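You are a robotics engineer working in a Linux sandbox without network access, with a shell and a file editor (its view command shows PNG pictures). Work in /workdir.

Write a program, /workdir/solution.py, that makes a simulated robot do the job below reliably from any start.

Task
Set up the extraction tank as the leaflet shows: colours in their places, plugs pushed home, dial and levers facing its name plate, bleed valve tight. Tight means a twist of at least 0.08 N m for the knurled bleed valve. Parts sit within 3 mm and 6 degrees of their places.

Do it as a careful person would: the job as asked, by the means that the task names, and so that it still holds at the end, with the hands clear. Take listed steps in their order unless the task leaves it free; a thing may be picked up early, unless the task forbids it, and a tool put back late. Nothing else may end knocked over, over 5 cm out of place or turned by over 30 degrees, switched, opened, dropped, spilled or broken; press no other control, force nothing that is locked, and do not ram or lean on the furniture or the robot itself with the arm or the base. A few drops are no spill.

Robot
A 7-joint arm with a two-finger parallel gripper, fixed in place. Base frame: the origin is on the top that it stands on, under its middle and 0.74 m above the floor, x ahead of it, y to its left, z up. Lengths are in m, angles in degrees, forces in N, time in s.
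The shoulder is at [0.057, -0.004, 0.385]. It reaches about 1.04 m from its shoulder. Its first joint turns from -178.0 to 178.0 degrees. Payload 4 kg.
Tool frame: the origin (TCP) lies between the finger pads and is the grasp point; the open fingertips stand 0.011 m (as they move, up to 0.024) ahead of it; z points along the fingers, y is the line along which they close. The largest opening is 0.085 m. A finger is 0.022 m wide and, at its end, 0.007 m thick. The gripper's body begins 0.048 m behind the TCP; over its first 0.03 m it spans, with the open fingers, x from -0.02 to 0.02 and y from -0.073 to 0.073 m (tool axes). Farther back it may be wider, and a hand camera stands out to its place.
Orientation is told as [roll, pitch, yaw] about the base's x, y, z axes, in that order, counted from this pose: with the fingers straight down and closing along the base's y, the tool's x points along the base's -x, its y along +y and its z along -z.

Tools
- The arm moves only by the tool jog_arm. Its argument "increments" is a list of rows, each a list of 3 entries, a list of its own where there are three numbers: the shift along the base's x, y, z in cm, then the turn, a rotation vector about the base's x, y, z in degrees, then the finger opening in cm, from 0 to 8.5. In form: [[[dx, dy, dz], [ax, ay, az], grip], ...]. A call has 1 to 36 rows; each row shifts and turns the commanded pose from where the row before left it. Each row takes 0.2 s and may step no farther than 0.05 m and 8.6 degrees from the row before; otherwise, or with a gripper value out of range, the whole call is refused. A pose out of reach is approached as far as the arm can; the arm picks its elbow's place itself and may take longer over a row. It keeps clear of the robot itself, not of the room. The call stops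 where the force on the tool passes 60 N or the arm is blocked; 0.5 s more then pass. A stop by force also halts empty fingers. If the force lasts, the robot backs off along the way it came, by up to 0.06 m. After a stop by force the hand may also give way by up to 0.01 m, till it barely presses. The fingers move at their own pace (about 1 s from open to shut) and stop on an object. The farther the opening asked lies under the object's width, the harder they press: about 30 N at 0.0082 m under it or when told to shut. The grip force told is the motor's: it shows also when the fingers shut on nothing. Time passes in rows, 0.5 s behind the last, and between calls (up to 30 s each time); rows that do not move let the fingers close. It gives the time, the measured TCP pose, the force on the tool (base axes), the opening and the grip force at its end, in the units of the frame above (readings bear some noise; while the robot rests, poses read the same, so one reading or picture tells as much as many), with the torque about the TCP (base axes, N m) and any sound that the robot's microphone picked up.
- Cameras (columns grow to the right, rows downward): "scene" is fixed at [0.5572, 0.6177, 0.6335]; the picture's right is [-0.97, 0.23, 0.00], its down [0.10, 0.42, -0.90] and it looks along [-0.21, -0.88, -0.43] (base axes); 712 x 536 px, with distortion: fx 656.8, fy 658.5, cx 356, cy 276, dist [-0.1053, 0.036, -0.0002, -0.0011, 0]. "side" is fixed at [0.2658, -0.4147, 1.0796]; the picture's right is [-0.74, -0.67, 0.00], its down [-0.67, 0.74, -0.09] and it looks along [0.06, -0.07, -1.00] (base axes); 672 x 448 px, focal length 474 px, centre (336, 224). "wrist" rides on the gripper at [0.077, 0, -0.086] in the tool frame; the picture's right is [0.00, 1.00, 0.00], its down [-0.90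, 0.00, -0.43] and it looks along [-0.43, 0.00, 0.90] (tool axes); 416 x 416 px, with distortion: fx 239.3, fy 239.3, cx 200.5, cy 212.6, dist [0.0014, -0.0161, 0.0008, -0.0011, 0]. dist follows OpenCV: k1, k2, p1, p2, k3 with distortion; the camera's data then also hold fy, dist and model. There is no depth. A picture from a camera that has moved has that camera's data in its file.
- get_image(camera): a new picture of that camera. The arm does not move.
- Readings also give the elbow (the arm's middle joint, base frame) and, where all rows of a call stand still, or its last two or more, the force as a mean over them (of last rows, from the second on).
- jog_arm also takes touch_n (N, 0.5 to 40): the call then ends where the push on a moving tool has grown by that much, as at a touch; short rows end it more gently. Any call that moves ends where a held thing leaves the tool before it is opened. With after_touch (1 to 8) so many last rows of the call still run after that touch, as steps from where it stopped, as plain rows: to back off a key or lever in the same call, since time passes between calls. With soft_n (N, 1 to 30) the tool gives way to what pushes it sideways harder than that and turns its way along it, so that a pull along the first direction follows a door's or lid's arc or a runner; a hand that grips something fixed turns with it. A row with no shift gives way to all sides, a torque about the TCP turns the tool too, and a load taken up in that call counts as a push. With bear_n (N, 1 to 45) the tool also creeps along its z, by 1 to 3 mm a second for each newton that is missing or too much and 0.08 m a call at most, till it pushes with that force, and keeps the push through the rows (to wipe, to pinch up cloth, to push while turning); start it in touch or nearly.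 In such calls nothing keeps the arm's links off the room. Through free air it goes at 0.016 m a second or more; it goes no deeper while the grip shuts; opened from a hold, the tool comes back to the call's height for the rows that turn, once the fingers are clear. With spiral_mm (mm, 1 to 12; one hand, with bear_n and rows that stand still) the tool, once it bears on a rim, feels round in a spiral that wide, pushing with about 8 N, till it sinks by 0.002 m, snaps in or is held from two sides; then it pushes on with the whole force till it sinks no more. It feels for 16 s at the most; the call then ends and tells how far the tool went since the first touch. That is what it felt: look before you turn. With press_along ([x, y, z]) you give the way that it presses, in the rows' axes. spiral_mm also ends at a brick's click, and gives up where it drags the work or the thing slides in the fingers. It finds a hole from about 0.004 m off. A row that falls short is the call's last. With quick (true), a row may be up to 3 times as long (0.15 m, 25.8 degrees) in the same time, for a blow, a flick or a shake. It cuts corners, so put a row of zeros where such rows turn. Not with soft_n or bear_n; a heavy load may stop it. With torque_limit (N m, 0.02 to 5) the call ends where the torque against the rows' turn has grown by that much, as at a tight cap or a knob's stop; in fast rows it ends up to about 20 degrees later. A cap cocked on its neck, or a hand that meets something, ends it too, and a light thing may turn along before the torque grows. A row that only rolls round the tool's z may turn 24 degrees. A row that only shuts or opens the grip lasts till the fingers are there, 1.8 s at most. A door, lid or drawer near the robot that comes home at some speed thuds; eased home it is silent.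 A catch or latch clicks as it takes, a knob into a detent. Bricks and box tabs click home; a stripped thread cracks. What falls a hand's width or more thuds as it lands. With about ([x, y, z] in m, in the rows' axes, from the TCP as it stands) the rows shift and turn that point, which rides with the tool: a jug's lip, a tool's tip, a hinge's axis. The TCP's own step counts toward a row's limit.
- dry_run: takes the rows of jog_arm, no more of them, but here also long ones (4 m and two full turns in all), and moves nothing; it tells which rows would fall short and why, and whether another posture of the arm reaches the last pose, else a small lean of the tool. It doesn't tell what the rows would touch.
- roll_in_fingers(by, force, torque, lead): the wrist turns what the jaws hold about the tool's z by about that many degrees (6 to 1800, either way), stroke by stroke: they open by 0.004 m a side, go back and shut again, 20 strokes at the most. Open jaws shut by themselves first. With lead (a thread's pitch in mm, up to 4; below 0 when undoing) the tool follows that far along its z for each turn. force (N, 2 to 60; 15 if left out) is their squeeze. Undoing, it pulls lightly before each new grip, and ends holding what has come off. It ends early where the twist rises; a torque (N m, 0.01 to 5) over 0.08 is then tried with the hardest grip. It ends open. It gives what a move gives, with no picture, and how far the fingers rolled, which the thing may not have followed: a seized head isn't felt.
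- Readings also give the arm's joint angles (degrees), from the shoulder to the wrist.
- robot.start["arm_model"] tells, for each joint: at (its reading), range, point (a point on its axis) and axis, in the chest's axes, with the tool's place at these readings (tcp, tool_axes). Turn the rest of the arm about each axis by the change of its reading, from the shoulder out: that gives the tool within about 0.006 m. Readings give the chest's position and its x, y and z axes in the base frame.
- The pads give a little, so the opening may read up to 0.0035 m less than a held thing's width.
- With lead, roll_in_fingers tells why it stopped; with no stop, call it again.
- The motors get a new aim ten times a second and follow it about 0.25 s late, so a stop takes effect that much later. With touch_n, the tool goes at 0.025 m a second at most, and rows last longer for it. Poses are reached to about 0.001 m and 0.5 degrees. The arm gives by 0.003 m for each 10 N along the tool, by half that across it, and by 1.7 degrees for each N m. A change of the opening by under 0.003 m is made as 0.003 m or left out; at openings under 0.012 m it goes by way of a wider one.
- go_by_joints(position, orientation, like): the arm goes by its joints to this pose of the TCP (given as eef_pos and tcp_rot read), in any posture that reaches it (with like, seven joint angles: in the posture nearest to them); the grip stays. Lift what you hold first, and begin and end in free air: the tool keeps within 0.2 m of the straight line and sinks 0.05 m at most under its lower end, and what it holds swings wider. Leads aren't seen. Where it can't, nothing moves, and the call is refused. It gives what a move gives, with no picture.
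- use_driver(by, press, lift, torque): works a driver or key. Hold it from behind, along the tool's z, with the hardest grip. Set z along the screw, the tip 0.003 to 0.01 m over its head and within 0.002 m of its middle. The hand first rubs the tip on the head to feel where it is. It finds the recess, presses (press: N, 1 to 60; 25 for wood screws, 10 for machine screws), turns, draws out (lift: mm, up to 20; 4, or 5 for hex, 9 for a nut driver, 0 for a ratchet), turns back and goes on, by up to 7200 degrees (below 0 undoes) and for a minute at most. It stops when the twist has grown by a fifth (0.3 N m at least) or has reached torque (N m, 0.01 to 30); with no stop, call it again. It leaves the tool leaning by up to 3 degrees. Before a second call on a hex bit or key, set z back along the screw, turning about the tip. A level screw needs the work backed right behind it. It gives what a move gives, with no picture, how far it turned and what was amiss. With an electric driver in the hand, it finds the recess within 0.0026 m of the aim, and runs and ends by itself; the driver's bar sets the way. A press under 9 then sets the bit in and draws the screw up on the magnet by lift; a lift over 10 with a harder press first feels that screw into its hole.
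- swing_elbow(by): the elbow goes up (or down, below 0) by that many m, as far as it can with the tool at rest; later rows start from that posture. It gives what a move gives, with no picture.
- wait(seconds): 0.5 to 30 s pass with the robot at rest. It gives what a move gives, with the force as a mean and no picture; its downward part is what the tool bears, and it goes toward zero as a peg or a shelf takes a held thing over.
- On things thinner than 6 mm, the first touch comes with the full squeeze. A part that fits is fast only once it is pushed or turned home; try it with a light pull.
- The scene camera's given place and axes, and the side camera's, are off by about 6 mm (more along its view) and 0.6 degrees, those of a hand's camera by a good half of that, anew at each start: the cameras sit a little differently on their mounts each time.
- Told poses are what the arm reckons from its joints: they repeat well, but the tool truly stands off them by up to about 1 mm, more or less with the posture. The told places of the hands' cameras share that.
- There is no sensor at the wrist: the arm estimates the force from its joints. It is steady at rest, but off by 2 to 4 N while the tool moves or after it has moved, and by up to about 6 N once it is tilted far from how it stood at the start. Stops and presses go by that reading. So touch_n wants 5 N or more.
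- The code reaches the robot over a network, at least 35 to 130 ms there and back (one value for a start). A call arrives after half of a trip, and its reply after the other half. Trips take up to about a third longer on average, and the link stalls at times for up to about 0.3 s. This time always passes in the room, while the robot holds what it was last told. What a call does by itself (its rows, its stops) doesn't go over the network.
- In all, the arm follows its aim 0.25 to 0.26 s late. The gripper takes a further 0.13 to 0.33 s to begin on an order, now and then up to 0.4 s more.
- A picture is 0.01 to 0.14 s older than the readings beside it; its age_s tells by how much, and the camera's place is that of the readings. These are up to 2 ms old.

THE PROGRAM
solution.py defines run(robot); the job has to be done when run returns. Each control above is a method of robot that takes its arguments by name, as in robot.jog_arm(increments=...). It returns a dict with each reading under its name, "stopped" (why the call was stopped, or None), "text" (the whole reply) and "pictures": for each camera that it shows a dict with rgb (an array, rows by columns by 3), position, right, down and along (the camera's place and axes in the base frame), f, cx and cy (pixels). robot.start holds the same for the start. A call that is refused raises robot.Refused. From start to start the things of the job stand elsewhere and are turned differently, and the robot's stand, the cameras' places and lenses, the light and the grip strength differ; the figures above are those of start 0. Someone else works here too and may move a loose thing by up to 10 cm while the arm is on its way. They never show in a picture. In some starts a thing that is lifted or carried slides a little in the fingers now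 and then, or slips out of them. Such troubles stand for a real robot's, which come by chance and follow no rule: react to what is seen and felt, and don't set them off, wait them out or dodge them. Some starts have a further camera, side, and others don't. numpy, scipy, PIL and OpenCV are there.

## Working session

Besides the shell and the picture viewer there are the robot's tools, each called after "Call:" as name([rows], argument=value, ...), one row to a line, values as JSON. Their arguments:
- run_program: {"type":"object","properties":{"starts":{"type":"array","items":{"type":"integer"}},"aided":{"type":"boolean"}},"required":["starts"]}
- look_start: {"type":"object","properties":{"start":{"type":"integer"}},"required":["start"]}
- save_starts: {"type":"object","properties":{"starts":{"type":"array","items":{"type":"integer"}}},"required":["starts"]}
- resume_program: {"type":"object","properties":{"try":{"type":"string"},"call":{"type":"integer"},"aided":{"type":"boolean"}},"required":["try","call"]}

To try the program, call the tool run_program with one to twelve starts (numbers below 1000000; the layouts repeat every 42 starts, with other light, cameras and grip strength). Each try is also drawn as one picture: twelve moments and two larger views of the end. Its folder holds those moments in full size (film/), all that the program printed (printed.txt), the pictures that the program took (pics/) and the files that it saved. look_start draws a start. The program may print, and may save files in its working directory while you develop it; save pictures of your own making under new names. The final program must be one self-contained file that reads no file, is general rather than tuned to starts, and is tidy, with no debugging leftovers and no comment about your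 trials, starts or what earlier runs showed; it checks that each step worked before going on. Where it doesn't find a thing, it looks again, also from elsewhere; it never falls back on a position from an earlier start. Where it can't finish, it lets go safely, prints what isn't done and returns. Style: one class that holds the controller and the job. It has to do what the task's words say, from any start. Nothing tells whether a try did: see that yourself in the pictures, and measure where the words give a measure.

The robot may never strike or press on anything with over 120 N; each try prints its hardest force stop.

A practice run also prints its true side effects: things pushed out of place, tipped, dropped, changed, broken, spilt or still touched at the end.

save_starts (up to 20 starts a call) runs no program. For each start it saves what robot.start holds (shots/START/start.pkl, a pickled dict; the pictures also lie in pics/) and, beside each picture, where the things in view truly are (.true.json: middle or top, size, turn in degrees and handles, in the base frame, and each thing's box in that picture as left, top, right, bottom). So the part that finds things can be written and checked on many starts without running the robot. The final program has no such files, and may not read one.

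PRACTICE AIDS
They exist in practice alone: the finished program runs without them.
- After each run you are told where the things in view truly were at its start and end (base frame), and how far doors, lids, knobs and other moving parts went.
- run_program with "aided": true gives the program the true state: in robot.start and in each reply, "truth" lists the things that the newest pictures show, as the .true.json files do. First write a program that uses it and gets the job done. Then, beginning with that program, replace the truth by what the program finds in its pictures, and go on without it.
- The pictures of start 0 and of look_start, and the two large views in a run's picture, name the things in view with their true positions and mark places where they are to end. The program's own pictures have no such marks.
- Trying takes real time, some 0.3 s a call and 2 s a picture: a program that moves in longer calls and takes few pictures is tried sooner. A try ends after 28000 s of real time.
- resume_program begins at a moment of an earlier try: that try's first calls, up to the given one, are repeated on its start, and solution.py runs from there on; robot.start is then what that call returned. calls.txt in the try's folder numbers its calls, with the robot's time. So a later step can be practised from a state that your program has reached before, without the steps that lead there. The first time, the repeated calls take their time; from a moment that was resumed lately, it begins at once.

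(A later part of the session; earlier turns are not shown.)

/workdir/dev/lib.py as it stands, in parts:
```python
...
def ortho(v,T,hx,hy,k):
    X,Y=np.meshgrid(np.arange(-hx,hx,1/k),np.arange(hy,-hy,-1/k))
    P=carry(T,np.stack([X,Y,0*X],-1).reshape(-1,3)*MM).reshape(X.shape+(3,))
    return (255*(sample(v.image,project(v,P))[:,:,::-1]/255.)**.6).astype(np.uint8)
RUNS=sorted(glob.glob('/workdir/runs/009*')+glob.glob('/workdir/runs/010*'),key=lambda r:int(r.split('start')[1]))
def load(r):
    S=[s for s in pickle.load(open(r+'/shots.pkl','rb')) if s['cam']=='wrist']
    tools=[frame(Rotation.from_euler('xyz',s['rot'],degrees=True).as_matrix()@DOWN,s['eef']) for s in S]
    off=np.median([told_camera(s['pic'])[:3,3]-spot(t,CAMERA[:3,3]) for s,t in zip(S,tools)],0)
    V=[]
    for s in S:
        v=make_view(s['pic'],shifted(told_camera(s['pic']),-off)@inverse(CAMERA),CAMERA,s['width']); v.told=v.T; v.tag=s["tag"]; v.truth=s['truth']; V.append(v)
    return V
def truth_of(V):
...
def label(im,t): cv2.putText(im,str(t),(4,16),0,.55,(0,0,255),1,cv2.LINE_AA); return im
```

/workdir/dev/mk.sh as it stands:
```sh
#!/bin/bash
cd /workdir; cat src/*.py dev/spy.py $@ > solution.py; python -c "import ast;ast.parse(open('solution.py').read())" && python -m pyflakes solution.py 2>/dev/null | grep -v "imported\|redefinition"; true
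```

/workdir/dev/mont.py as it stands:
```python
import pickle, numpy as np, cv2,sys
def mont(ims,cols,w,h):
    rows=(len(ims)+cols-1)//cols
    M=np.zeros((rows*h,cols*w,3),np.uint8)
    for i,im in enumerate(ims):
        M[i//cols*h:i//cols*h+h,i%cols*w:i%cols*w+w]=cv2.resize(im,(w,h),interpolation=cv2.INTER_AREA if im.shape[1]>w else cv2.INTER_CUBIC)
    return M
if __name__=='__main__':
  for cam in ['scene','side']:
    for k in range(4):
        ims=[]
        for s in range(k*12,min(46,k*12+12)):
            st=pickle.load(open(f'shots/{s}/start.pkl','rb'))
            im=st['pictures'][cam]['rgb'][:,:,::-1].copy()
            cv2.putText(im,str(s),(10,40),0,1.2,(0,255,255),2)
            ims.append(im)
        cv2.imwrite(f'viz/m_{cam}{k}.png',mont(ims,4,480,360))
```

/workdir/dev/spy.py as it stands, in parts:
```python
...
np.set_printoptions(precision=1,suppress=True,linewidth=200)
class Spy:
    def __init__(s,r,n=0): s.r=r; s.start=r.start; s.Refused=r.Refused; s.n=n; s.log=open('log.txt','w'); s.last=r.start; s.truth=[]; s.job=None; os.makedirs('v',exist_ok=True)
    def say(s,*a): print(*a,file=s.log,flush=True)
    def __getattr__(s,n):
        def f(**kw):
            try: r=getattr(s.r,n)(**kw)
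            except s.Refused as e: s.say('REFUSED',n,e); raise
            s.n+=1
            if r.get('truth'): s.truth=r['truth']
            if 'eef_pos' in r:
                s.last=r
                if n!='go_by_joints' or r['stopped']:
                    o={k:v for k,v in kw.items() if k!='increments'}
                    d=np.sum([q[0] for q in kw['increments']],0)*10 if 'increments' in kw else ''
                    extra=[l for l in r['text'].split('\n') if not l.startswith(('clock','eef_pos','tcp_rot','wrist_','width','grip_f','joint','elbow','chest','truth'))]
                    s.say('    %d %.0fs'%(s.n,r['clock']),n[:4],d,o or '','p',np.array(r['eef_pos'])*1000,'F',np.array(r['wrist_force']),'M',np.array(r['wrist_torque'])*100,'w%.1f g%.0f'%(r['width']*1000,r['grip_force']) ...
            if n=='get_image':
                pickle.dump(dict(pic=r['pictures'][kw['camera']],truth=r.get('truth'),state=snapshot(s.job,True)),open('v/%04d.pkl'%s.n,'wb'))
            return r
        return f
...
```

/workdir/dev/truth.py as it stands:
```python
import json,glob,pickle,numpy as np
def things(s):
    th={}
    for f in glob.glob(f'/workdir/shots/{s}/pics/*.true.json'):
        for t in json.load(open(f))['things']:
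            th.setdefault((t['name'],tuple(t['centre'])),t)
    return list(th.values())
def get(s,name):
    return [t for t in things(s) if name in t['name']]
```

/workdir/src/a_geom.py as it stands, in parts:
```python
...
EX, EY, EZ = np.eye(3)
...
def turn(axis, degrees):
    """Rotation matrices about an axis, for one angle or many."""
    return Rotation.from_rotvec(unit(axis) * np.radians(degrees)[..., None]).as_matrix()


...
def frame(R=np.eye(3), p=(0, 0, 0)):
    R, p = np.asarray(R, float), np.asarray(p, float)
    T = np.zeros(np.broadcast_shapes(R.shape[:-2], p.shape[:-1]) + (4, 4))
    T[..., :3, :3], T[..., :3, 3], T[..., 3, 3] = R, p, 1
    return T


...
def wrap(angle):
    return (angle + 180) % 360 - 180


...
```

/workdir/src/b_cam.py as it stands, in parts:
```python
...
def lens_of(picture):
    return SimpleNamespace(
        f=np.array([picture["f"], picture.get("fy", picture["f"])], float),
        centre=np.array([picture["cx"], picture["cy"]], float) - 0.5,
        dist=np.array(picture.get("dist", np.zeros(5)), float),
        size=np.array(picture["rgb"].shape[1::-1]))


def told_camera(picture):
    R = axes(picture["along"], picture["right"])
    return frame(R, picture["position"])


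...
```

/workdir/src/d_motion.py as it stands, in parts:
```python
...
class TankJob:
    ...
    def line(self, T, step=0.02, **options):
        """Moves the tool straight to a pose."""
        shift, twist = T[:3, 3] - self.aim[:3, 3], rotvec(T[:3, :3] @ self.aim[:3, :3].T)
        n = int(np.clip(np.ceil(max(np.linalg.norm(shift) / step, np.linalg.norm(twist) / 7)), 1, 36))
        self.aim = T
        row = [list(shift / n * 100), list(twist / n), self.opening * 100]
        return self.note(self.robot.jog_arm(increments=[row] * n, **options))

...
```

View /workdir/runs/012_start27/film.png

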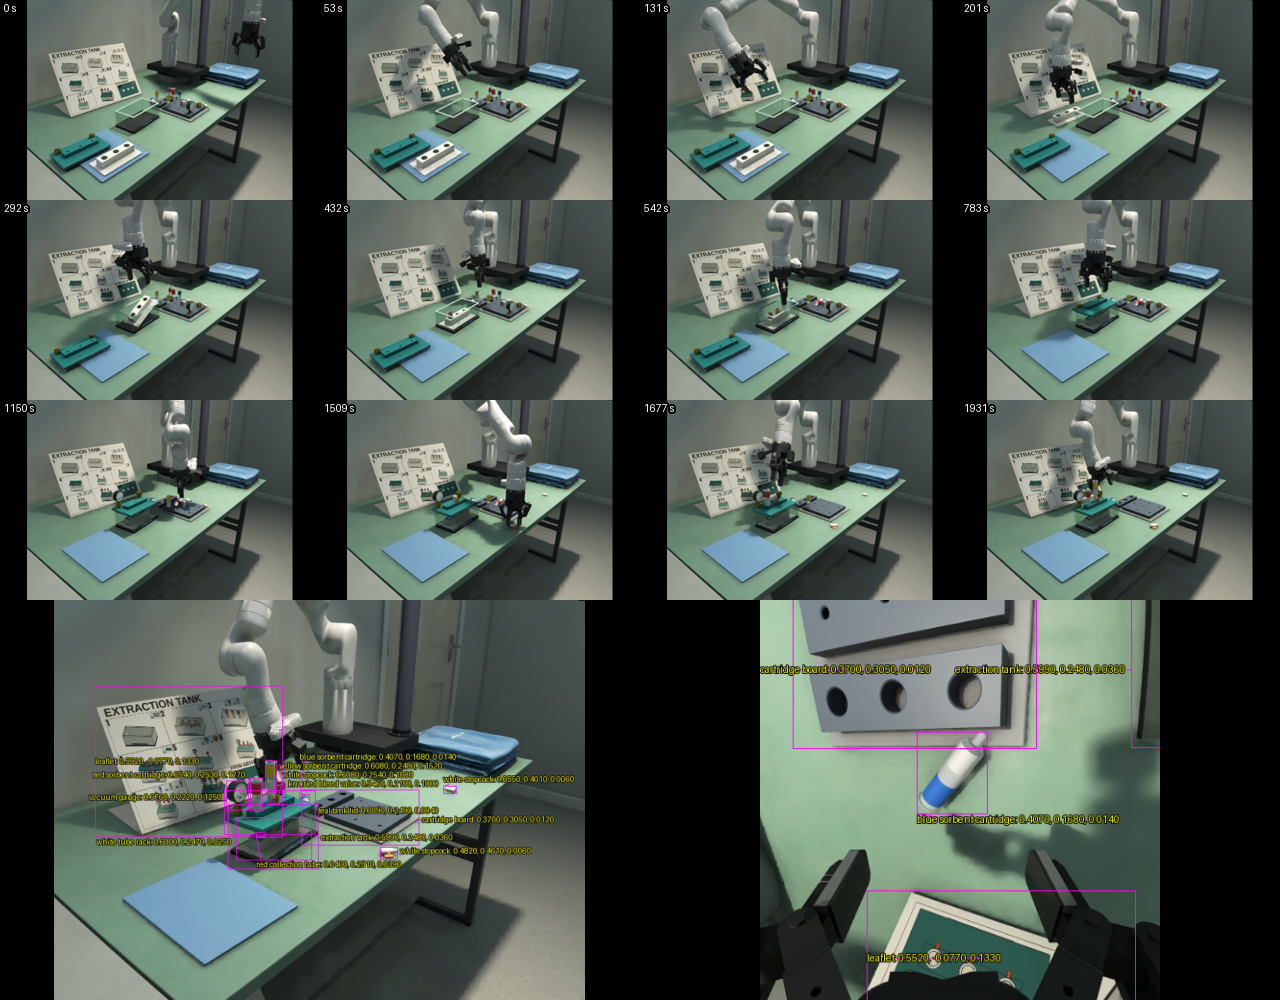

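```bash
cd /workdir; L=runs/012_start27/log.txt; awk '$1>=59 && $1<=72 && /^    /' $L | cut -c1-260; echo; awk '$1>=100 && $1<=105 && /^    /' $L | cut -c1-400; grep -v "^    " $L | grep -n "locate gauge" | head -1
```

```text
    60 203s jog_ [0. 0. 0.]  p [664.7 120.   95.9] F [0.1 0.6 0.6] M [-11.   5.   3.] w39.9 g0  mean force: [0.19, 0.73, 0.67]
    61 204s jog_ [ -0.2   0.  -34.7]  p [664.6 120.8  60.6] F [1.5 0.1 0.7] M [ 0. 32.  6.] w39.9 g0  
    62 206s jog_ [ -0.   0. -15.] {'touch_n': 10} p [665.3 120.1  46.6] F [1.3 0.2 0.2] M [-6. 24. -7.] w39.9 g0  
    63 207s jog_ [0. 0. 0.]  p [665.  120.1  46.3] F [ 0.6 -0.2  0. ] M [ -2.  17. -15.] w31.8 g26  mean force: [0.89, -0.05, 0.04]
    64 209s jog_ [ 0. -0. 12.]  p [664.5 120.   58.8] F [0.3 0.7 1.4] M [-11.   0.  -1.] w23.1 g0 stopped in row 5: the held thing left the tool; the commanded pose is now the measured one stopped in row 5: the held thing left the tool; the commanded pose is n
    65 210s jog_ [ 0.1 -0.  23. ]  p [664.3 119.6  68.7] F [1.5 0.9 1.8] M [-24.   9.  -7.] w23.1 g0 stopped in row 1: the held thing left the tool; the commanded pose is now the measured one stopped in row 1: the held thing left the tool; the commanded pose i
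    70 215s jog_ [  0.4   0.1 -22.7]  p [603.6 253.5 118.8] F [ 1.  -0.3  1. ] M [-5. 28. -7.] w23.1 g0  
    71 222s jog_ [  0.   0. -66.] {'touch_n': 6} p [603.7 253.2  53.2] F [ 0.7 -0.4  0.1] M [-2.  6.  2.] w23.1 g0  
    72 223s jog_ [0. 0. 0.]  p [603.6 253.2  53. ] F [ 0.4 -0.2  0.2] M [-6.  2.  2.] w39.2 g0  mean force: [0.5, -0.21, 0.12]

    101 277s jog_ [ -8.1  -1.  -17. ]  p [585.6 249.9 122.7] F [ 0.  -0.8 -1.7] M [ 0. 11.  5.] w31.8 g26  
    102 279s jog_ [  0.   0. -66.] {'touch_n': 6} p [586.  249.7 117.7] F [ 0.3 -0.3 -1.5] M [-17.  21.   0.] w31.8 g26 stopped in row 6: the force on the tool changed by as much as was asked; the commanded pose now lies on the row's line, as far along as the tool got stopped in row 6: the force on the tool changed by as much as was asked; the commanded pose now lies on the row's line, as far alon
    103 285s jog_ [0 0 0] {'bear_n': 10, 'press_along': [0, 0, -1], 'spiral_mm': 3} p [589.6 250.7  90.4] F [-1.3 -1.   0.8] M [ 7. -5.  4.] w31.8 g26 stopped in row 4: it sank and bears again, or is held from two sides; the commanded pose is now the measured one mean force: [1.47, -0.97, 4.2] the tool went since the first touch: [0.0026, 0.0007, -0.0262] stopped in row 4: it sank and bears again,
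    104 286s jog_ [0. 0. 0.]  p [589.7 250.7  90.4] F [-0.5 -1.  -0.3] M [  9. -13.   4.] w39.5 g0  mean force: [-0.61, -0.89, -0.33]
    105 287s jog_ [ 0.  0. 10.]  p [589.6 250.8 100.1] F [-0.1  0.7  0.4] M [-20.  -1. -15.] w39.5 g0  
164:SNAP 334 locate gauge cpu 74
```

```bash
cd /workdir; L=runs/012_start27/log.txt; sed -n '/locate gauge/,$p' $L | grep "choose\|take\|roll\|bear_n\|goal\|touch_n': 6\|isn't\|load" | cut -c1-420 | sed 's/press_along.: .0, 0, -1.//' | head -70
```

```text
 choose gauge -> lid cost 2.7 w19.8 pick1 place2 cam- tip [-0.  0. 44.]
  load 347 0.67 slid [ 0.3 -0.1 -0.8] [ 0.2 -1.2  0.2] err [0.3 0.8 0.9] tilt 0/1 yaw 179.7/180.0
 take True
  load 350 0.59 slid [-1.   0.1 -0.1] [ 0.2 -4.8 -0.7] err [-0.   0.5  1. ] tilt 7/2 yaw -173.4/-174.0
  goal [674.2 221.7 157.1]
    352 923s jog_ [  0.    0.  -14.5] {'touch_n': 6} p [674.2 222.  170.5] F [1.1 0.6 0.6] M [-32.  41.  -7.] w19.9 g24 stopped in row 4: the force on the tool changed by as much as was asked; the commanded pose now lies on the row's line, as far along as the tool got stopped in row 4: the force on the tool changed by as much as was asked; the commanded pose now lies on the row's line, as far along as the tool got
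    353 932s jog_ [0 0 0] {'bear_n': 30, ', 'spiral_mm': 3} p [674.6 221.3 129.7] F [-0.4  0.7 -0.2] M [-44.  12.  -6.] w19.6 g22 stopped in row 4: it sank and bears again, or is held from two sides; the commanded pose is now the measured one mean force: [-0.04, 0.26, 17.46] the tool went since the first touch: [0.0002, -0.0008, -0.0407] heard: snap stopped in row 4: it sank and bears again, o
    354 935s jog_ [0 0 0] {'bear_n': 30, '} p [681.4 222.3 124.4] F [-4.4 -1.5 26.7] M [-66.  29. -15.] w19.6 g22  mean force: [-3.95, -1.14, 19.99]
 choose valve -> lid cost 11.0 w25.4 pick3 place2 cam- tip [-0.  -0.  15.5]
  load 388 0.70 slid [-0.8 -0.1  0.5] [-0.5 -5.8 -2.5] err [ 0.8 -1.2 -1.6] tilt 4/0 yaw -175.7/-180.0
 take True
  load 390 0.70 slid [-0.1  0.2  0.2] [ 0. -0. -0.] err [ 1.3 -0.6 -2. ] tilt 2/3 yaw -174.5/-179.0
  goal [550.6 210.4 124.3]
    392 1020s jog_ [  0.   0. -15.] {'touch_n': 6} p [550.9 209.9 127.5] F [ 0.1 -0.9  6.5] M [-33.  28.   6.] w25.5 g25  
    393 1093s roll  {'by': 1800, 'force': 15, 'torque': 0.12, 'lead': 1} p [548.7 209.3 128.6] F [ 0.8  0.2 -0.8] M [-13.  10. -23.] w38.8 g0  mean force: [0.85, -0.28, -0.88] fingers rolled: 1030.0 strokes: 6
 choose stopcock 1 -> ground cost 31.0 w35.0 pick0 place0 cam+ tip [ 1.   0.2 17.5]
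 take False
 choose stopcock 1 -> ground cost 29.5 w35.0 pick30 place30 cam- tip [-1.1  3.9 17.5]
  load 432 0.74 slid [ 0.9  0.1 -1.2] [-1.5  1.6  2.6] err [-1.   0.2  0.3] tilt 88/88 yaw 164.8/169.0
 take True
  load 435 0.74 slid [-0.7 -0.2  1.1] [-0.2  0.6 -0. ] err [-0.6  0.1  0.2] tilt 90/89 yaw 179.9/-176.0
  goal [ 57.4 401.   27.9]
    437 1173s jog_ [ 0.  0. -4.] {'touch_n': 6} p [ 57.3 401.2  27.1] F [1.6 1.9 0.3] M [-50.  34. -20.] w35.3 g24  
 choose stopcock 1 -> ground cost 20.3 w35.0 pick0 place0 cam- tip [-4.7  2.3 17.5]
  load 454 0.70 slid [ 0.7 -0.1 -0.3] [ 4.3 -3.7  2.6] err [-0.2 -0.7  1. ] tilt 94/90 yaw 166.9/-179.0
 take True
  load 456 0.75 slid [-0.1 -0.   0.2] [-0.  -1.7 -0. ] err [-0.7 -0.3  0.6] tilt 90/86 yaw -179.1/-155.0
  goal [ 71.5 399.5  26.1]
    458 1203s jog_ [ 0.  0. -4.] {'touch_n': 6} p [ 71.7 398.9  27.4] F [ 0.6 -0.6  0.6] M [-14.  15.  -8.] w34.7 g25 stopped in row 2: the force on the tool changed by as much as was asked; the commanded pose now lies on the row's line, as far along as the tool got stopped in row 2: the force on the tool changed by as much as was asked; the commanded pose now lies on the row's line, as far along as the tool got
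 choose stopcock 1 -> ground cost 20.2 w35.0 pick0 place0 cam- tip [-3.8 -1.1 17.5]
  load 475 0.67 slid [ 5.   0.2 -8.2] [  3.9 -15.6   2.8] err [-4.6  0.3  8.5] tilt 93/88 yaw 174.9/-169.0
 take True
  load 477 0.56 slid [ 0.1 -0.   0.2] [0.3 1.1 0. ] err [-2.1 -1.   9.1] tilt 90/84 yaw -177.9/-81.0
  goal [ 73.6 400.4  16.1]
    479 1232s jog_ [  0.3  -0.6 -10.8] {'touch_n': 6} p [ 73.7 401.3  26.2] F [-0.3 -0.8  2.6] M [ -2. -21.   9.] w34.7 g25 stopped in row 3: the force on the tool changed by as much as was asked; the commanded pose now lies on the row's line, as far along as the tool got stopped in row 3: the force on the tool changed by as much as was asked; the commanded pose now lies on the row's line, as far along as the tool go
    480 1249s jog_ [0 0 0] {'bear_n': 10, ', 'spiral_mm': 3} p [ 75.8 399.3  26.3] F [4.7 1.5 8.9] M [ 7. 16. -9.] w34.7 g25  mean force: [0.57, -1.15, 8.39] the tool went since the first touch: [0.0021, -0.0021, 0.0001]
 choose stopcock 1 -> ground cost 21.1 w35.0 pick2 place0 cam+ tip [-4.7  2.2 17.5]
  load 497 0.74 slid [ 2.4  0.2 -0.6] [ 0.2 12.6 -0.8] err [2.5 0.5 1.5] tilt 89/88 yaw -173.5/-168.0
 take True
  load 499 0.68 slid [-0.1 -0.1  0.1] [-0.1 -0.1 -0.2] err [ 2.5 -0.2  0.9] tilt 90/89 yaw -175.8/-159.0
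  goal [ 71.  400.9  24.9]
    501 1284s jog_ [ 0.  0. -4.] {'touch_n': 6} p [ 71.2 401.8  26.7] F [ 0.5 -2.1  6.8] M [  4.  15. -16.] w34.7 g29  
the stopcock 1 isn't in its place
 choose stopcock 2 -> lid cost 5.4 w14.9 pick0 place3 cam- tip [ 0.  -0.  14.5]
  load 520 0.63 slid [ 0.3 -0.1 -0.8] [-0.1 -1.7  1. ] err [-0.3  0.4  0.1] tilt 2/0 yaw -0.7/0.0
 take True
  load 523 0.57 slid [-0.9 -0.   1.1] [-0.   1.4  0.1] err [-0.3  1.5 -0.6] tilt 3/3 yaw -174.5/-174.0
  goal [610.  249.4 128.7]
    525 1340s jog_ [  0.   0. -13.] {'touch_n': 6} p [610.1 249.6 135.6] F [ 0.6 -0.5  0.5] M [ -9.  -1. -18.] w14.3 g25 stopped in row 6: the force on the tool changed by as much as was asked; the commanded pose now lies on the row's line, as far along as the tool got stopped in row 6: the force on the tool changed by as much as was asked; the commanded pose now lies on the row's line, as far along as the tool got
    526 1344s jog_ [0 0 0] {'bear_n': 30, ', 'spiral_mm': 3} p [609.5 249.6 126.8] F [-0.7  0.4  0.6] M [-33.  22. -17.] w14.3 g25 stopped in row 4: it sank and bears again, or is held from two sides; the commanded pose is now the measured one mean force: [-1.82, -1.58, 12.46] the tool went since the first touch: [-0.0005, -0.0001, -0.0085] heard: snap stopped in row 4: it sank and bears again
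    527 1347s jog_ [0 0 0] {'bear_n': 30, '} p [614.5 251.9 122.3] F [-6.1 -2.2 29.9] M [-39.  45. -12.] w14.3 g25  mean force: [-4.66, -2.03, 22.16]
 choose stopcock 3 -> ground cost 29.6 w14.9 pick33 place17 cam- tip [-1.5 -1.5 22.8]
  load 549 0.61 slid [0.1 0.4 0.4] [ 1.3  2.2 -0.4] err [0.6 0.3 0.6] tilt 71/71 yaw 136.8/137.0
 take True
  load 552 0.61 slid [-0.4 -0.   0.5] [-0.2 -0.1  0.2] err [ 0.1 -0.6 -0.5] tilt 90/89 yaw 49.4/51.0
  goal [472.6 450.6  30. ]
    554 1418s jog_ [ 0.  0. -4.] {'touch_n': 6} p [472.5 450.1  29.4] F [ 1.1  1.4 -0.4] M [-49.  21.  -5.] w14.7 g24  
 choose stopcock 3 -> ground cost 20.4 w35.0 pick0 place0 cam+ tip [-3.9 -0.9 17.5]
  load 572 0.76 slid [ 2.6  0.2 -2.1] [ 0.   2.5 -0.5] err [-2.3 -1.2  2.9] tilt 90/89 yaw 48.3/52.0
 take True
  load 574 0.72 slid [ 0.2 -0.1 -0.2] [-0.2 -0.1  0. ] err [-2.2 -0.7  2.5] tilt 90/89 yaw 49.7/55.0
  goal [477.7 457.2  24.8]
    576 1447s jog_ [ 0.  0. -4.] {'touch_n': 6} p [477.9 457.4  27.2] F [0.2 0.  0.1] M [-21.   6. -19.] w34.7 g24 stopped in row 2: the force on the tool changed by as much as was asked; the commanded pose now lies on the row's line, as far along as the tool got stopped in row 2: the force on the tool changed by as much as was asked; the commanded pose now lies on the row's line, as far along as the tool got
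    577 1464s jog_ [0 0 0] {'bear_n': 10, ', 'spiral_mm': 3} p [480.6 455.1  27. ] F [-0.4  2.8  5.7] M [-17.   9. -18.] w34.7 g24  mean force: [0.29, -1.43, 7.94] the tool went since the first touch: [0.0027, -0.0028, -0.0001]
 choose stopcock 3 -> ground cost 20.4 w35.0 pick1 place0 cam+ tip [-3.8 -1.1 17.5]
  load 595 0.74 slid [ 2.6  0.1 -2.2] [ 1.2 -0.  -0.3] err [-1.7 -0.9  3.1] tilt 88/87 yaw 54.3/58.0
 take True
  load 597 0.74 slid [ 0.1 -0.1 -0.2] [-0.1  0.1 -0.1] err [-1.5 -1.3  2.8] tilt 90/89 yaw 48.0/52.0
  goal [478.4 457.6  24.8]
    599 1492s jog_ [ 0.  0. -4.] {'touch_n': 6} p [478.6 458.1  27.4] F [-0.9 -1.3  5.9] M [-31.   9.  -5.] w34.7 g24  
```

```bash
cd /workdir; python - <<'E'
p='dev/spy.py'; s=open(p).read()
s=s.replace("""o={k:v for k,v in kw.items() if k!='increments'}""","""o=' '.join('%s=%s'%(k[:5],v) for k,v in kw.items() if k not in('increments','press_along'))""")
s=s.replace("""r['stopped'] or '',' '.join(extra)[:300])""","""brief(' '.join(extra)))""")
s=s.replace("class Spy:","""import re
def brief(t):
    t=re.sub(r'; the commanded pose (is now the measured one|now lies on the row.s line, as far along as the tool got)','',t)
    for a,b in (('the force on the tool changed by as much as was asked','TOUCH'),('it sank and bears again, or is held from two sides','SANK'),('the tool went since the first touch','went'),('stopped in row','stop'),('mean force','mF')): t=t.replace(a,b)
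    return t[:300]
class Spy:""")
open(p,'w').write(s)
E
L=runs/012_start27/log.txt; sed -n '/locate yellow cartridge/,$p' $L | grep "choose\|take\|roll\|bear_n\|goal\|touch_n\|isn't\|load" | sed 's/press_along.: .0, 0, -1.//; s/; the commanded pose[^[]*//' | cut -c1-300 | head -24;  grep -B8 -A3 "60 N\|passe" runs/012_start2/log.txt | cut -c1-220 | head -30
```

```text
 choose yellow cartridge -> lid cost 8.0 w18.6 pick30 place29 cam+ tip [-0.4  0.3 21.4]
    784 1853s jog_ [  0.1   0.  -15. ] {'touch_n': 10} p [431.8 270.9  54. ] F [-0.7 -2.8  1. ] M [ 18. -17. -30.] w26.2 g0  
  load 788 0.73 slid [0.2 0.2 0.5] [ 0.2 -0.3  0.2] err [0.6 0.5 1.1] tilt 0/0 yaw -179.2/180.0
 take True
  load 791 0.73 slid [0.  0.  0.1] [-0.   0.1 -0. ] err [ 0.5 -0.1  1.1] tilt 3/3 yaw 140.6/139.0
  goal [610.6 235.3 158.3]
    793 1864s jog_ [  0.   0. -13.] {'touch_n': 6} p [610.3 235.6 166.3] F [-0.1  0.4  2.2] M [-21. -15.  -8.] w18.5 g24 stopped in row 5: the force on the tool changed by as much as was asked
    794 1867s jog_ [0 0 0] {'bear_n': 30, ', 'spiral_mm': 3} p [611.2 233.7 158.8] F [-1.8 -0.2  0.6] M [-11.  -8. -24.] w18.5 g25 stopped in row 4: it sank and bears again, or is held from two sides[-2.5, -1.12, 11.63] the tool went since the first touch: [0.0005, -0.0018, -0.0071] heard: snap stop
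    795 1870s jog_ [0 0 0] {'bear_n': 30, '} p [613.7 235.8 156.9] F [-9.3 -3.7 29.3] M [ 17.  38. -16.] w18.5 g26  mean force: [-7.76, -3.91, 23.43]
 choose blue cartridge -> lid cost 19.1 w18.6 pick60 place34 cam- tip [ 0.2  0.5 37.3]
 take False
 choose blue cartridge -> lid cost 20.2 w18.6 pick60 place33 cam- tip [ 0.1  0.5 37.3]
 take False
 choose blue cartridge -> lid cost 20.2 w18.6 pick60 place34 cam- tip [ 0.1  0.5 37.3]
 take False
 choose blue cartridge -> lid cost 20.2 w18.6 pick60 place34 cam- tip [ 0.1  0.5 37.3]
 take False
 choose blue cartridge -> lid cost 20.3 w18.6 pick60 place34 cam- tip [ 0.1  0.6 37.3]
 take False
the blue cartridge isn't in its place
  search 510 lid 2 False  
  search 514 lid 2 False  
  search 518 lid 2 False  
  search 523 lid 2 False  
  search 527 lid 2 False  
  search 531 lid 2 False  
  search 535 lid 2 False  
  search 539 lid 2 False  
    541 1363s go_b  {'position': [np.float64(0.4223980879689251), np.float64(-0.20096017060124036), np.float64(0.33398215109012264)], 'orientation': [np.float64(31.19497146283328), np.float64(15.235149843173453), np.floa
  TRAVEL FAILED
    542 1366s go_b  {'position': [np.float64(0.46647738435306063), np.float64(-0.19816149197078256), np.float64(0.2875684067350305)], 'orientation': [np.float64(8.451597553278676), np.float64(30.206239892639864), np.floa
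  TRAVEL FAILED
    543 1367s go_b  {'position': [np.float64(0.41970538368017135), np.float64(-0.053036516567084385), np.float64(0.38216697363462654)], 'orientation': [np.float64(24.0435508449327), np.float64(-15.931365167727956), np.fl
  TRAVEL FAILED
    544 1370s go_b  {'position': [np.float64(0.44289000447877863), np.float64(-0.18906262439521063), np.float64(0.2865196966094643)], 'orientation': [np.float64(-0.1841676101871282), np.float64(32.345685375095876), np.fl
  TRAVEL FAILED
  LOOK FAILED (array([ 0.5, -0.1,  0. ]), 0.33)
    545 1372s go_b  {'position': [np.float64(0.4268841937839206), np.float64(-0.053678785937484375), np.float64(0.42947041325943525)], 'orientation': [np.float64(15.066359488384146), np.float64(-24.49452422626104), np.fl
  TRAVEL FAILED
    546 1373s go_b  {'position': [np.float64(0.4280375495193863), np.float64(-0.052584908676688136), np.float64(0.4628316588086297)], 'orientation': [np.float64(15.259430954241061), np.float64(-24.50074931927736), np.flo
  TRAVEL FAILED
  search 549 lid 1 False  
  search 553 lid 2 False  
```

```bash
cd /workdir; L=runs/012_start2/log.txt; grep "^    54[1-6] " $L | sed 's/{.*} p/ p/' | cut -c1-300; grep -v "^    " $L | grep -v "confirm.* [23] True\|SNAP\|search.*False" | cut -c1-130 | sed -n '1,6p;17,60p'; sed -n '/locate blue cartridge/,$p' runs/012_start27/log.txt | head -14 | cut -c1-200
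```

```text
    541 1363s go_b   p [419.  -55.1 340.7] F [ 1.1 -0.3 -1.1] M [ -4. -11.  20.] w85.1 g0 the arm was blocked (forearm on something outside); the commanded pose is now the measured one the forearm leant on something, up to 60 N hardest press of base, trunk or arm so far: 59 N stops so far: 1 stopped
    542 1366s go_b   p [422.6 -53.4 341.6] F [-0.1 -0.1  0.2] M [-7. 20.  8.] w85.1 g0 the arm was blocked (forearm on something outside); the commanded pose is now the measured one the forearm leant on something, up to 73 N hardest press of base, trunk or arm so far: 67 N stops so far: 2 stopped: t
    543 1367s go_b   p [421.9 -51.8 349. ] F [0.3 0.  1.5] M [-24.   3.   2.] w85.1 g0 the arm was blocked; the commanded pose is now the measured one the forearm leant on something, up to 21 N hardest press of base, trunk or arm so far: 67 N stops so far: 3 stopped: the arm was blocked; the command
    544 1370s go_b   p [428.9 -53.1 348.9] F [1. 0. 0.] M [-13.  17.  12.] w85.1 g0 the arm was blocked (forearm on something outside); the commanded pose is now the measured one the forearm leant on something, up to 64 N hardest press of base, trunk or arm so far: 67 N stops so far: 4 stopped: the 
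    545 1372s go_b   p [430.7 -52.1 382.7] F [ 1.7 -0.3 -0.5] M [-9.  8. 17.] w85.1 g0 the force on the tool passed its limit at 60 N (the readings are from after the stop); the commanded pose is now the measured one the forearm leant on something, up to 26 N hardest press of base, trunk or arm so f
    546 1373s go_b   p [431.4 -52.1 396.7] F [ 1.6 -0.9 -0.1] M [-8.  2. 20.] w85.1 g0 the arm was blocked; the commanded pose is now the measured one the forearm leant on something, up to 24 N hardest press of base, trunk or arm so far: 67 N stops so far: 6, the hardest at 60 N stopped: the arm was
  search 7 leaflet 3 True 1.01 
  search 7 board 3 True 0.95 err [ 3.8 -1.9 -0. ] tilt 0/0 yaw 178.4/-180.0
  mount [ 4.4 -1.5  2.6] [0.13, 0.09, -0.54] 6 err [1.  0.6 0. ] tilt 0/0 yaw 179.9/-180.0
  search 19 tank 3 True 1.22 err [ 1.5  0.8 -0. ] tilt 0/0 yaw -88.7/91.0
  search 19 lid 3 True 1.19 err [ 2.8  0.9 -0.1] tilt 1/0 yaw 0.5/1.0
  search 19 rack 3 True 1.20 err [ 4.8  4.1 -2.1] tilt 1/0 yaw 1.0/-178.0
  search 19 stopcock 3 6 True 1.11 err [ 1.1  1.  -0.2] tilt 1/0 yaw -0.1/0.0
  confirm 25 tank 1 True 1.12 err [ 1.1 -0.   0. ] tilt 0/0 yaw -88.7/91.0
  confirm 27 tank 1 True 1.06 err [2.1 0.4 0. ] tilt 0/0 yaw -88.8/91.0
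 choose rack -> ground cost 11.1 w32.0 pick35 place35 cam+ tip [-1.1 -0.  20.4]
  load 40 0.68 slid [-0.3 -0.  -0.2] [ 0.1 -0.2 -0.1] err [ 1.2 -0.1  0.8] tilt 0/0 yaw 1.6/-178.0
 take True
  load 43 0.72 slid [ 0.2  0.  -0.2] [-0.  -0.1 -0. ] err [1.1 0.1 0.5] tilt 0/0 yaw -18.4/162.0
  goal [646.2 144.6  39.9]
 choose rack -> tank cost 10.9 w32.0 pick0 place0 cam+ tip [ 4.  -0.  23.5]
  load 62 0.80 slid [-0.3  0.1  0.3] [-0.2  0.1 -0.2] err [0.8 0.1 0.8] tilt 0/0 yaw -18.4/162.0
 take True
  load 65 0.78 slid [-0.  -0.1  0.1] [ 0.1 -0.1  0. ] err [0.7 0.6 0.4] tilt 0/0 yaw -88.8/91.0
  confirm 65 tank 1 True 0.71 err [-0.7 -4.6  0. ] tilt 0/0 yaw 91.4/91.0
  goal [584.3 340.7  57.5]
  confirm 76 rack 2 False 0.57 err [0.7 6.2 1.3] tilt 0/26 yaw -87.5/92.0
 HUNT rack
  search 117 rack 2 True 0.86 err [-273.2  -55.9  -49.7] tilt 3/26 yaw 0.9/92.0
 choose none
the rack isn't in its place
  search 127 blue tube 2 True 0.95 err [0.5 0.7 0.4] tilt 1/0 yaw -17.2/-5.0
 choose red tube -> rack cost 5.8 w18.0 pick0 place2 cam- tip [-0.  -0.  34.5]
  load 136 0.46 slid [0.  0.  1.8] [-0.1  4.3  0.6] err [ 0.3  0.3 -2.7] tilt 4/0 yaw 8.5/-39.0
 take True
  load 139 0.47 slid [-1.4 -0.2  0.8] [-0.2 -3.8 -0.4] err [-1.  -0.6 -3.2] tilt 6/7 yaw 15.2/-33.0
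  confirm 139 rack 1 True 0.77 err [-270.9  -63.1  -49. ] tilt 3/26 yaw -179.4/92.0
  goal [365.2 273.8  55.7]
  search 150 blue tube 2 True 0.97 err [ 1.2  0.7 -0.5] tilt 4/0 yaw -30.0/-5.0
 choose red tube -> rack cost 6.0 w18.0 pick2 place3 cam- tip [ 0.  -0.  34.5]
  load 159 0.61 slid [-0.2  0.1  0.2] [-0.5 -1.1 -0.4] err [ 0.4 -0.5 -0.1] tilt 0/0 yaw 21.9/-32.0
 take True
  load 161 0.62 slid [ 0.6 -0.  -1.1] [-0.3 -0.3  0. ] err [0.9 0.6 1.1] tilt 3/2 yaw 15.7/-38.0
  confirm 161 rack 1 True 0.70 err [-274.3  -62.3  -48.9] tilt 3/26 yaw -178.8/92.0
  goal [359.6 273.   52.5]
  confirm 172 red tube 2 False 0.31 err [-107.  -129.    40.7] tilt 2/90 yaw 15.1/70.0
 HUNT red tube
  search 176 red tube 2 True 0.97 err [1.1 0.6 0.2] tilt 87/90 yaw 70.8/70.0
 choose red tube -> ground cost 2.3 w18.0 pick0 place2 cam+ tip [-0.3 -7.  26.3]
  load 189 0.63 slid [-0.4 -0.   0.4] [-0.2  1.8 -0.1] err [ 1.7 -0.3  0.5] tilt 90/90 yaw 70.7/71.0
 take True
  load 191 0.55 slid [-0.1  0.1  0.1] [-0.   0.6 -0. ] err [ 1.3 -0.7  0.2] tilt 90/90 yaw 30.6/31.0
  goal [460.4 399.4  27.5]
  search 202 red tube 2 True 0.94 err [0.9 0.6 1. ] tilt 88/90 yaw 29.8/30.0
 choose red tube -> board cost 28.2 w18.0 pick15 place73 cam+ tip [ 0.5 -1.8 37.9]
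  load 211 0.46 slid [-0.5 -0.1  0.5] [-0.1 -1.3  0.2] err [0.2 1.4 0.3] tilt 88/90 yaw 29.7/30.0
SNAP 803 locate blue cartridge cpu 121
  confirm 808 blue cartridge 2 True 1.04 err [-0.   0.9  0.1] tilt 94/94 yaw -42.4/-56.0
 choose blue cartridge -> lid cost 19.1 w18.6 pick60 place34 cam- tip [ 0.2  0.5 37.3]
  TRAVEL FAILED
 take False
SNAP 808 locate blue cartridge cpu 122
  search 813 blue cartridge 2 True 1.00 err [-0.4  0.7 -1.1] tilt 94/94 yaw -41.7/-56.0
  confirm 813 blue cartridge 2 True 1.00 err [-0.4  0.7 -1.1] tilt 94/94 yaw -41.7/-56.0
 choose blue cartridge -> lid cost 20.2 w18.6 pick60 place33 cam- tip [ 0.1  0.5 37.3]
  TRAVEL FAILED
 take False
SNAP 813 locate blue cartridge cpu 124
  search 818 blue cartridge 2 False  
  confirm 818 blue cartridge 2 True 1.00 err [-0.5  0.6 -1.3] tilt 94/94 yaw -41.8/-56.0
```

View /workdir/runs/012_start2/film.png

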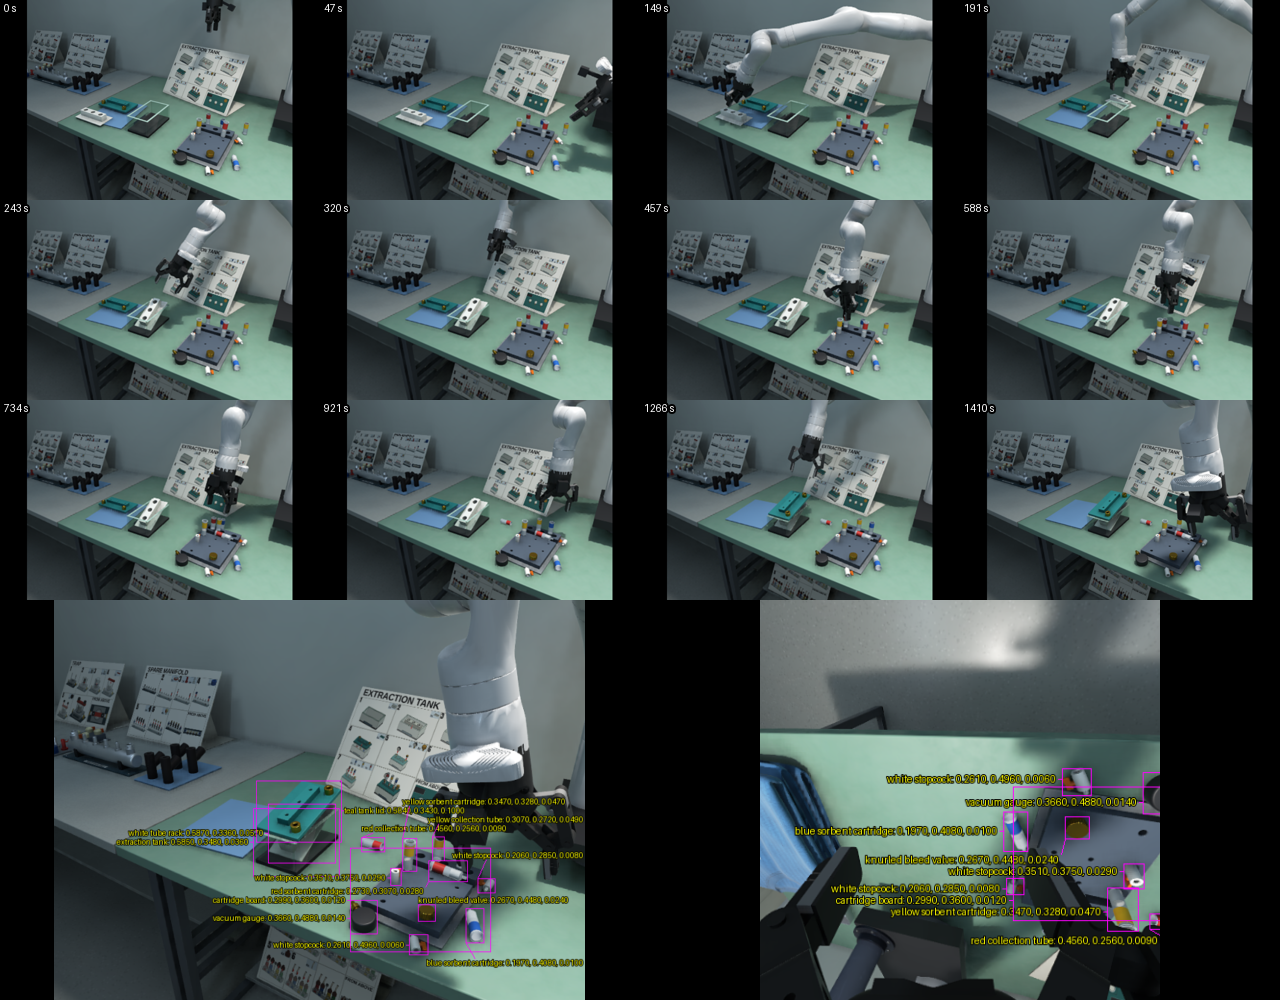

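```bash
cd /workdir; cat > dev/t7.py <<'E'
exec(open('/workdir/dev/lib.py').read())
from truth import things
ims=[]
for s in range(42):
    st=pickle.load(open(f'/workdir/shots/{s}/start.pkl','rb')); T=things(s)
    b=[t for t in T if t['name']=='cartridge board']; l=[t for t in T if t['name']=='leaflet']
    if not l: print(s,'no leaflet',b and b[0]['yaw'],end=' | '); continue
    l=l[0]; y=round((l['yaw']+90)/90)*90; back=turn(EZ,y)@EX
    print(s,b and b[0]['yaw'],l['yaw'],'back',y,'%.3f'%(back@l['centre']),end=' | ')
    if s in(0,2,7,9,12,27,30,33):
        p=st['pictures']['scene']; v=SimpleNamespace(lens=lens_of(p),T=told_camera(p),image=p['rgb'].astype(np.float32))
        im=ortho(v,frame(turn(EZ,y-90)),1100,600,.25).copy()
        for d in(0,.1,.2,.3,.4): cv2.line(im,(0,int(150-d*250)),(550,int(150-d*250)),(0,0,255),1)
        cv2.circle(im,(275,150),4,(255,0,0),-1); ims.append(label(im,s))
cv2.imwrite('/workdir/viz/a.png',mont(ims,2,550,300))
E
python dev/t7.py; grep -n "^541\|^ *541\|^540" runs/012_start2/calls.txt | cut -c1-400
```

```text
0 no leaflet 90.0 | 1 -179.0 178.0 back 270 0.021 | 2 [] 165.0 back 270 0.037 | 3 135.0 148.0 back 270 0.437 | 4 [] 133.0 back 180 -0.383 | 5 135.0 134.0 back 180 -0.451 | 6 [] 131.0 back 180 -0.395 | 7 135.0 136.0 back 270 0.382 | 8 no leaflet 135.0 | 9 no leaflet [] | 10 no leaflet 135.0 | 11 no leaflet 132.0 | 12 no leaflet 135.0 | 13 no leaflet [] | 14 [] 125.0 back 180 -0.335 | 15 135.0 119.0 back 180 -0.333 | 16 135.0 144.0 back 270 0.444 | 17 135.0 141.0 back 270 0.342 | 18 135.0 131.0 back 180 -0.426 | 19 [] 164.0 back 270 -0.023 | 20 no leaflet 90.0 | 21 no leaflet [] | 22 135.0 131.0 back 180 -0.286 | 23 135.0 136.0 back 270 0.432 | 24 135.0 127.0 back 180 -0.274 | 25 -180.0 -179.0 back -90 0.060 | 26 135.0 126.0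 back 180 -0.371 | 27 no leaflet -180.0 | 28 no leaflet -180.0 | 29 no leaflet 135.0 | 30 -180.0 -168.0 back -90 0.027 | 31 135.0 140.0 back 270 0.318 | 32 no leaflet 135.0 | 33 no leaflet 90.0 | 34 [] 135.0 back 180 -0.364 | 35 no leaflet 180.0 | 36 no leaflet [] | 37 no leaflet -180.0 | 38 135.0 122.0 back 180 -0.377 | 39 135.0 134.0 back 180 -0.403 | 40 no leaflet [] | 41 no leaflet [] | 540:540 1353.7 s go_by_joints
541:541 1362.6 s go_by_joints
```

```bash
cd /workdir; cat > dev/t7.py <<'E'
exec(open('/workdir/dev/lib.py').read())
ims=[]
for r in RUNS:
    s=int(r.split('start')[1]); TR=truth_of(load(r)); l=TR['leaflet']; b=TR['cartridge board']
    y=b['yaw']+round(wrap(l['yaw']+90-b['yaw'])/90)*90; back=turn(EZ,y)@EX
    print(s,b['yaw'],l['yaw'],'back',y,'leaflet %.3f board %.3f'%(back@l['centre'],back@b['centre']),end=' | ')
    if s in(0,2,7,9,12,22,30,33):
        p=pickle.load(open(f'/workdir/shots/{s}/start.pkl','rb'))['pictures']['scene']; v=SimpleNamespace(lens=lens_of(p),T=told_camera(p),image=p['rgb'].astype(np.float32))
        im=ortho(v,frame(turn(EZ,y-90)),1100,600,.25).copy()
        for d in(0,.1,.2,.3,.4): cv2.line(im,(0,int(150-d*250)),(550,int(150-d*250)),(0,0,255),1)
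        cv2.circle(im,(275,150),4,(255,0,0),-1); ims.append(label(im,s))
cv2.imwrite('/workdir/viz/a.png',mont(ims,2,550,300))
E
python dev/t7.py
```

```text
0 90.0 97.0 back 180.0 leaflet 0.059 board -0.255 | 2 -180.0 165.0 back -90.0 leaflet 0.037 board -0.355 | 7 135.0 136.0 back 225.0 leaflet 0.058 board -0.305 | 9 -180.0 179.0 back -90.0 leaflet 0.030 board -0.305 | 12 135.0 137.0 back 225.0 leaflet 0.074 board -0.255 | 16 135.0 144.0 back 225.0 leaflet 0.132 board -0.255 | 22 135.0 131.0 back 225.0 leaflet 0.109 board -0.255 | 23 135.0 136.0 back 225.0 leaflet 0.067 board -0.255 | 24 135.0 127.0 back 225.0 leaflet 0.134 board -0.255 | 29 135.0 121.0 back 225.0 leaflet 0.076 board -0.305 | 30 -180.0 -168.0 back -90.0 leaflet 0.027 board -0.305 | 33 90.0 71.0 back 180.0 leaflet 0.155 board -0.205 | 
```

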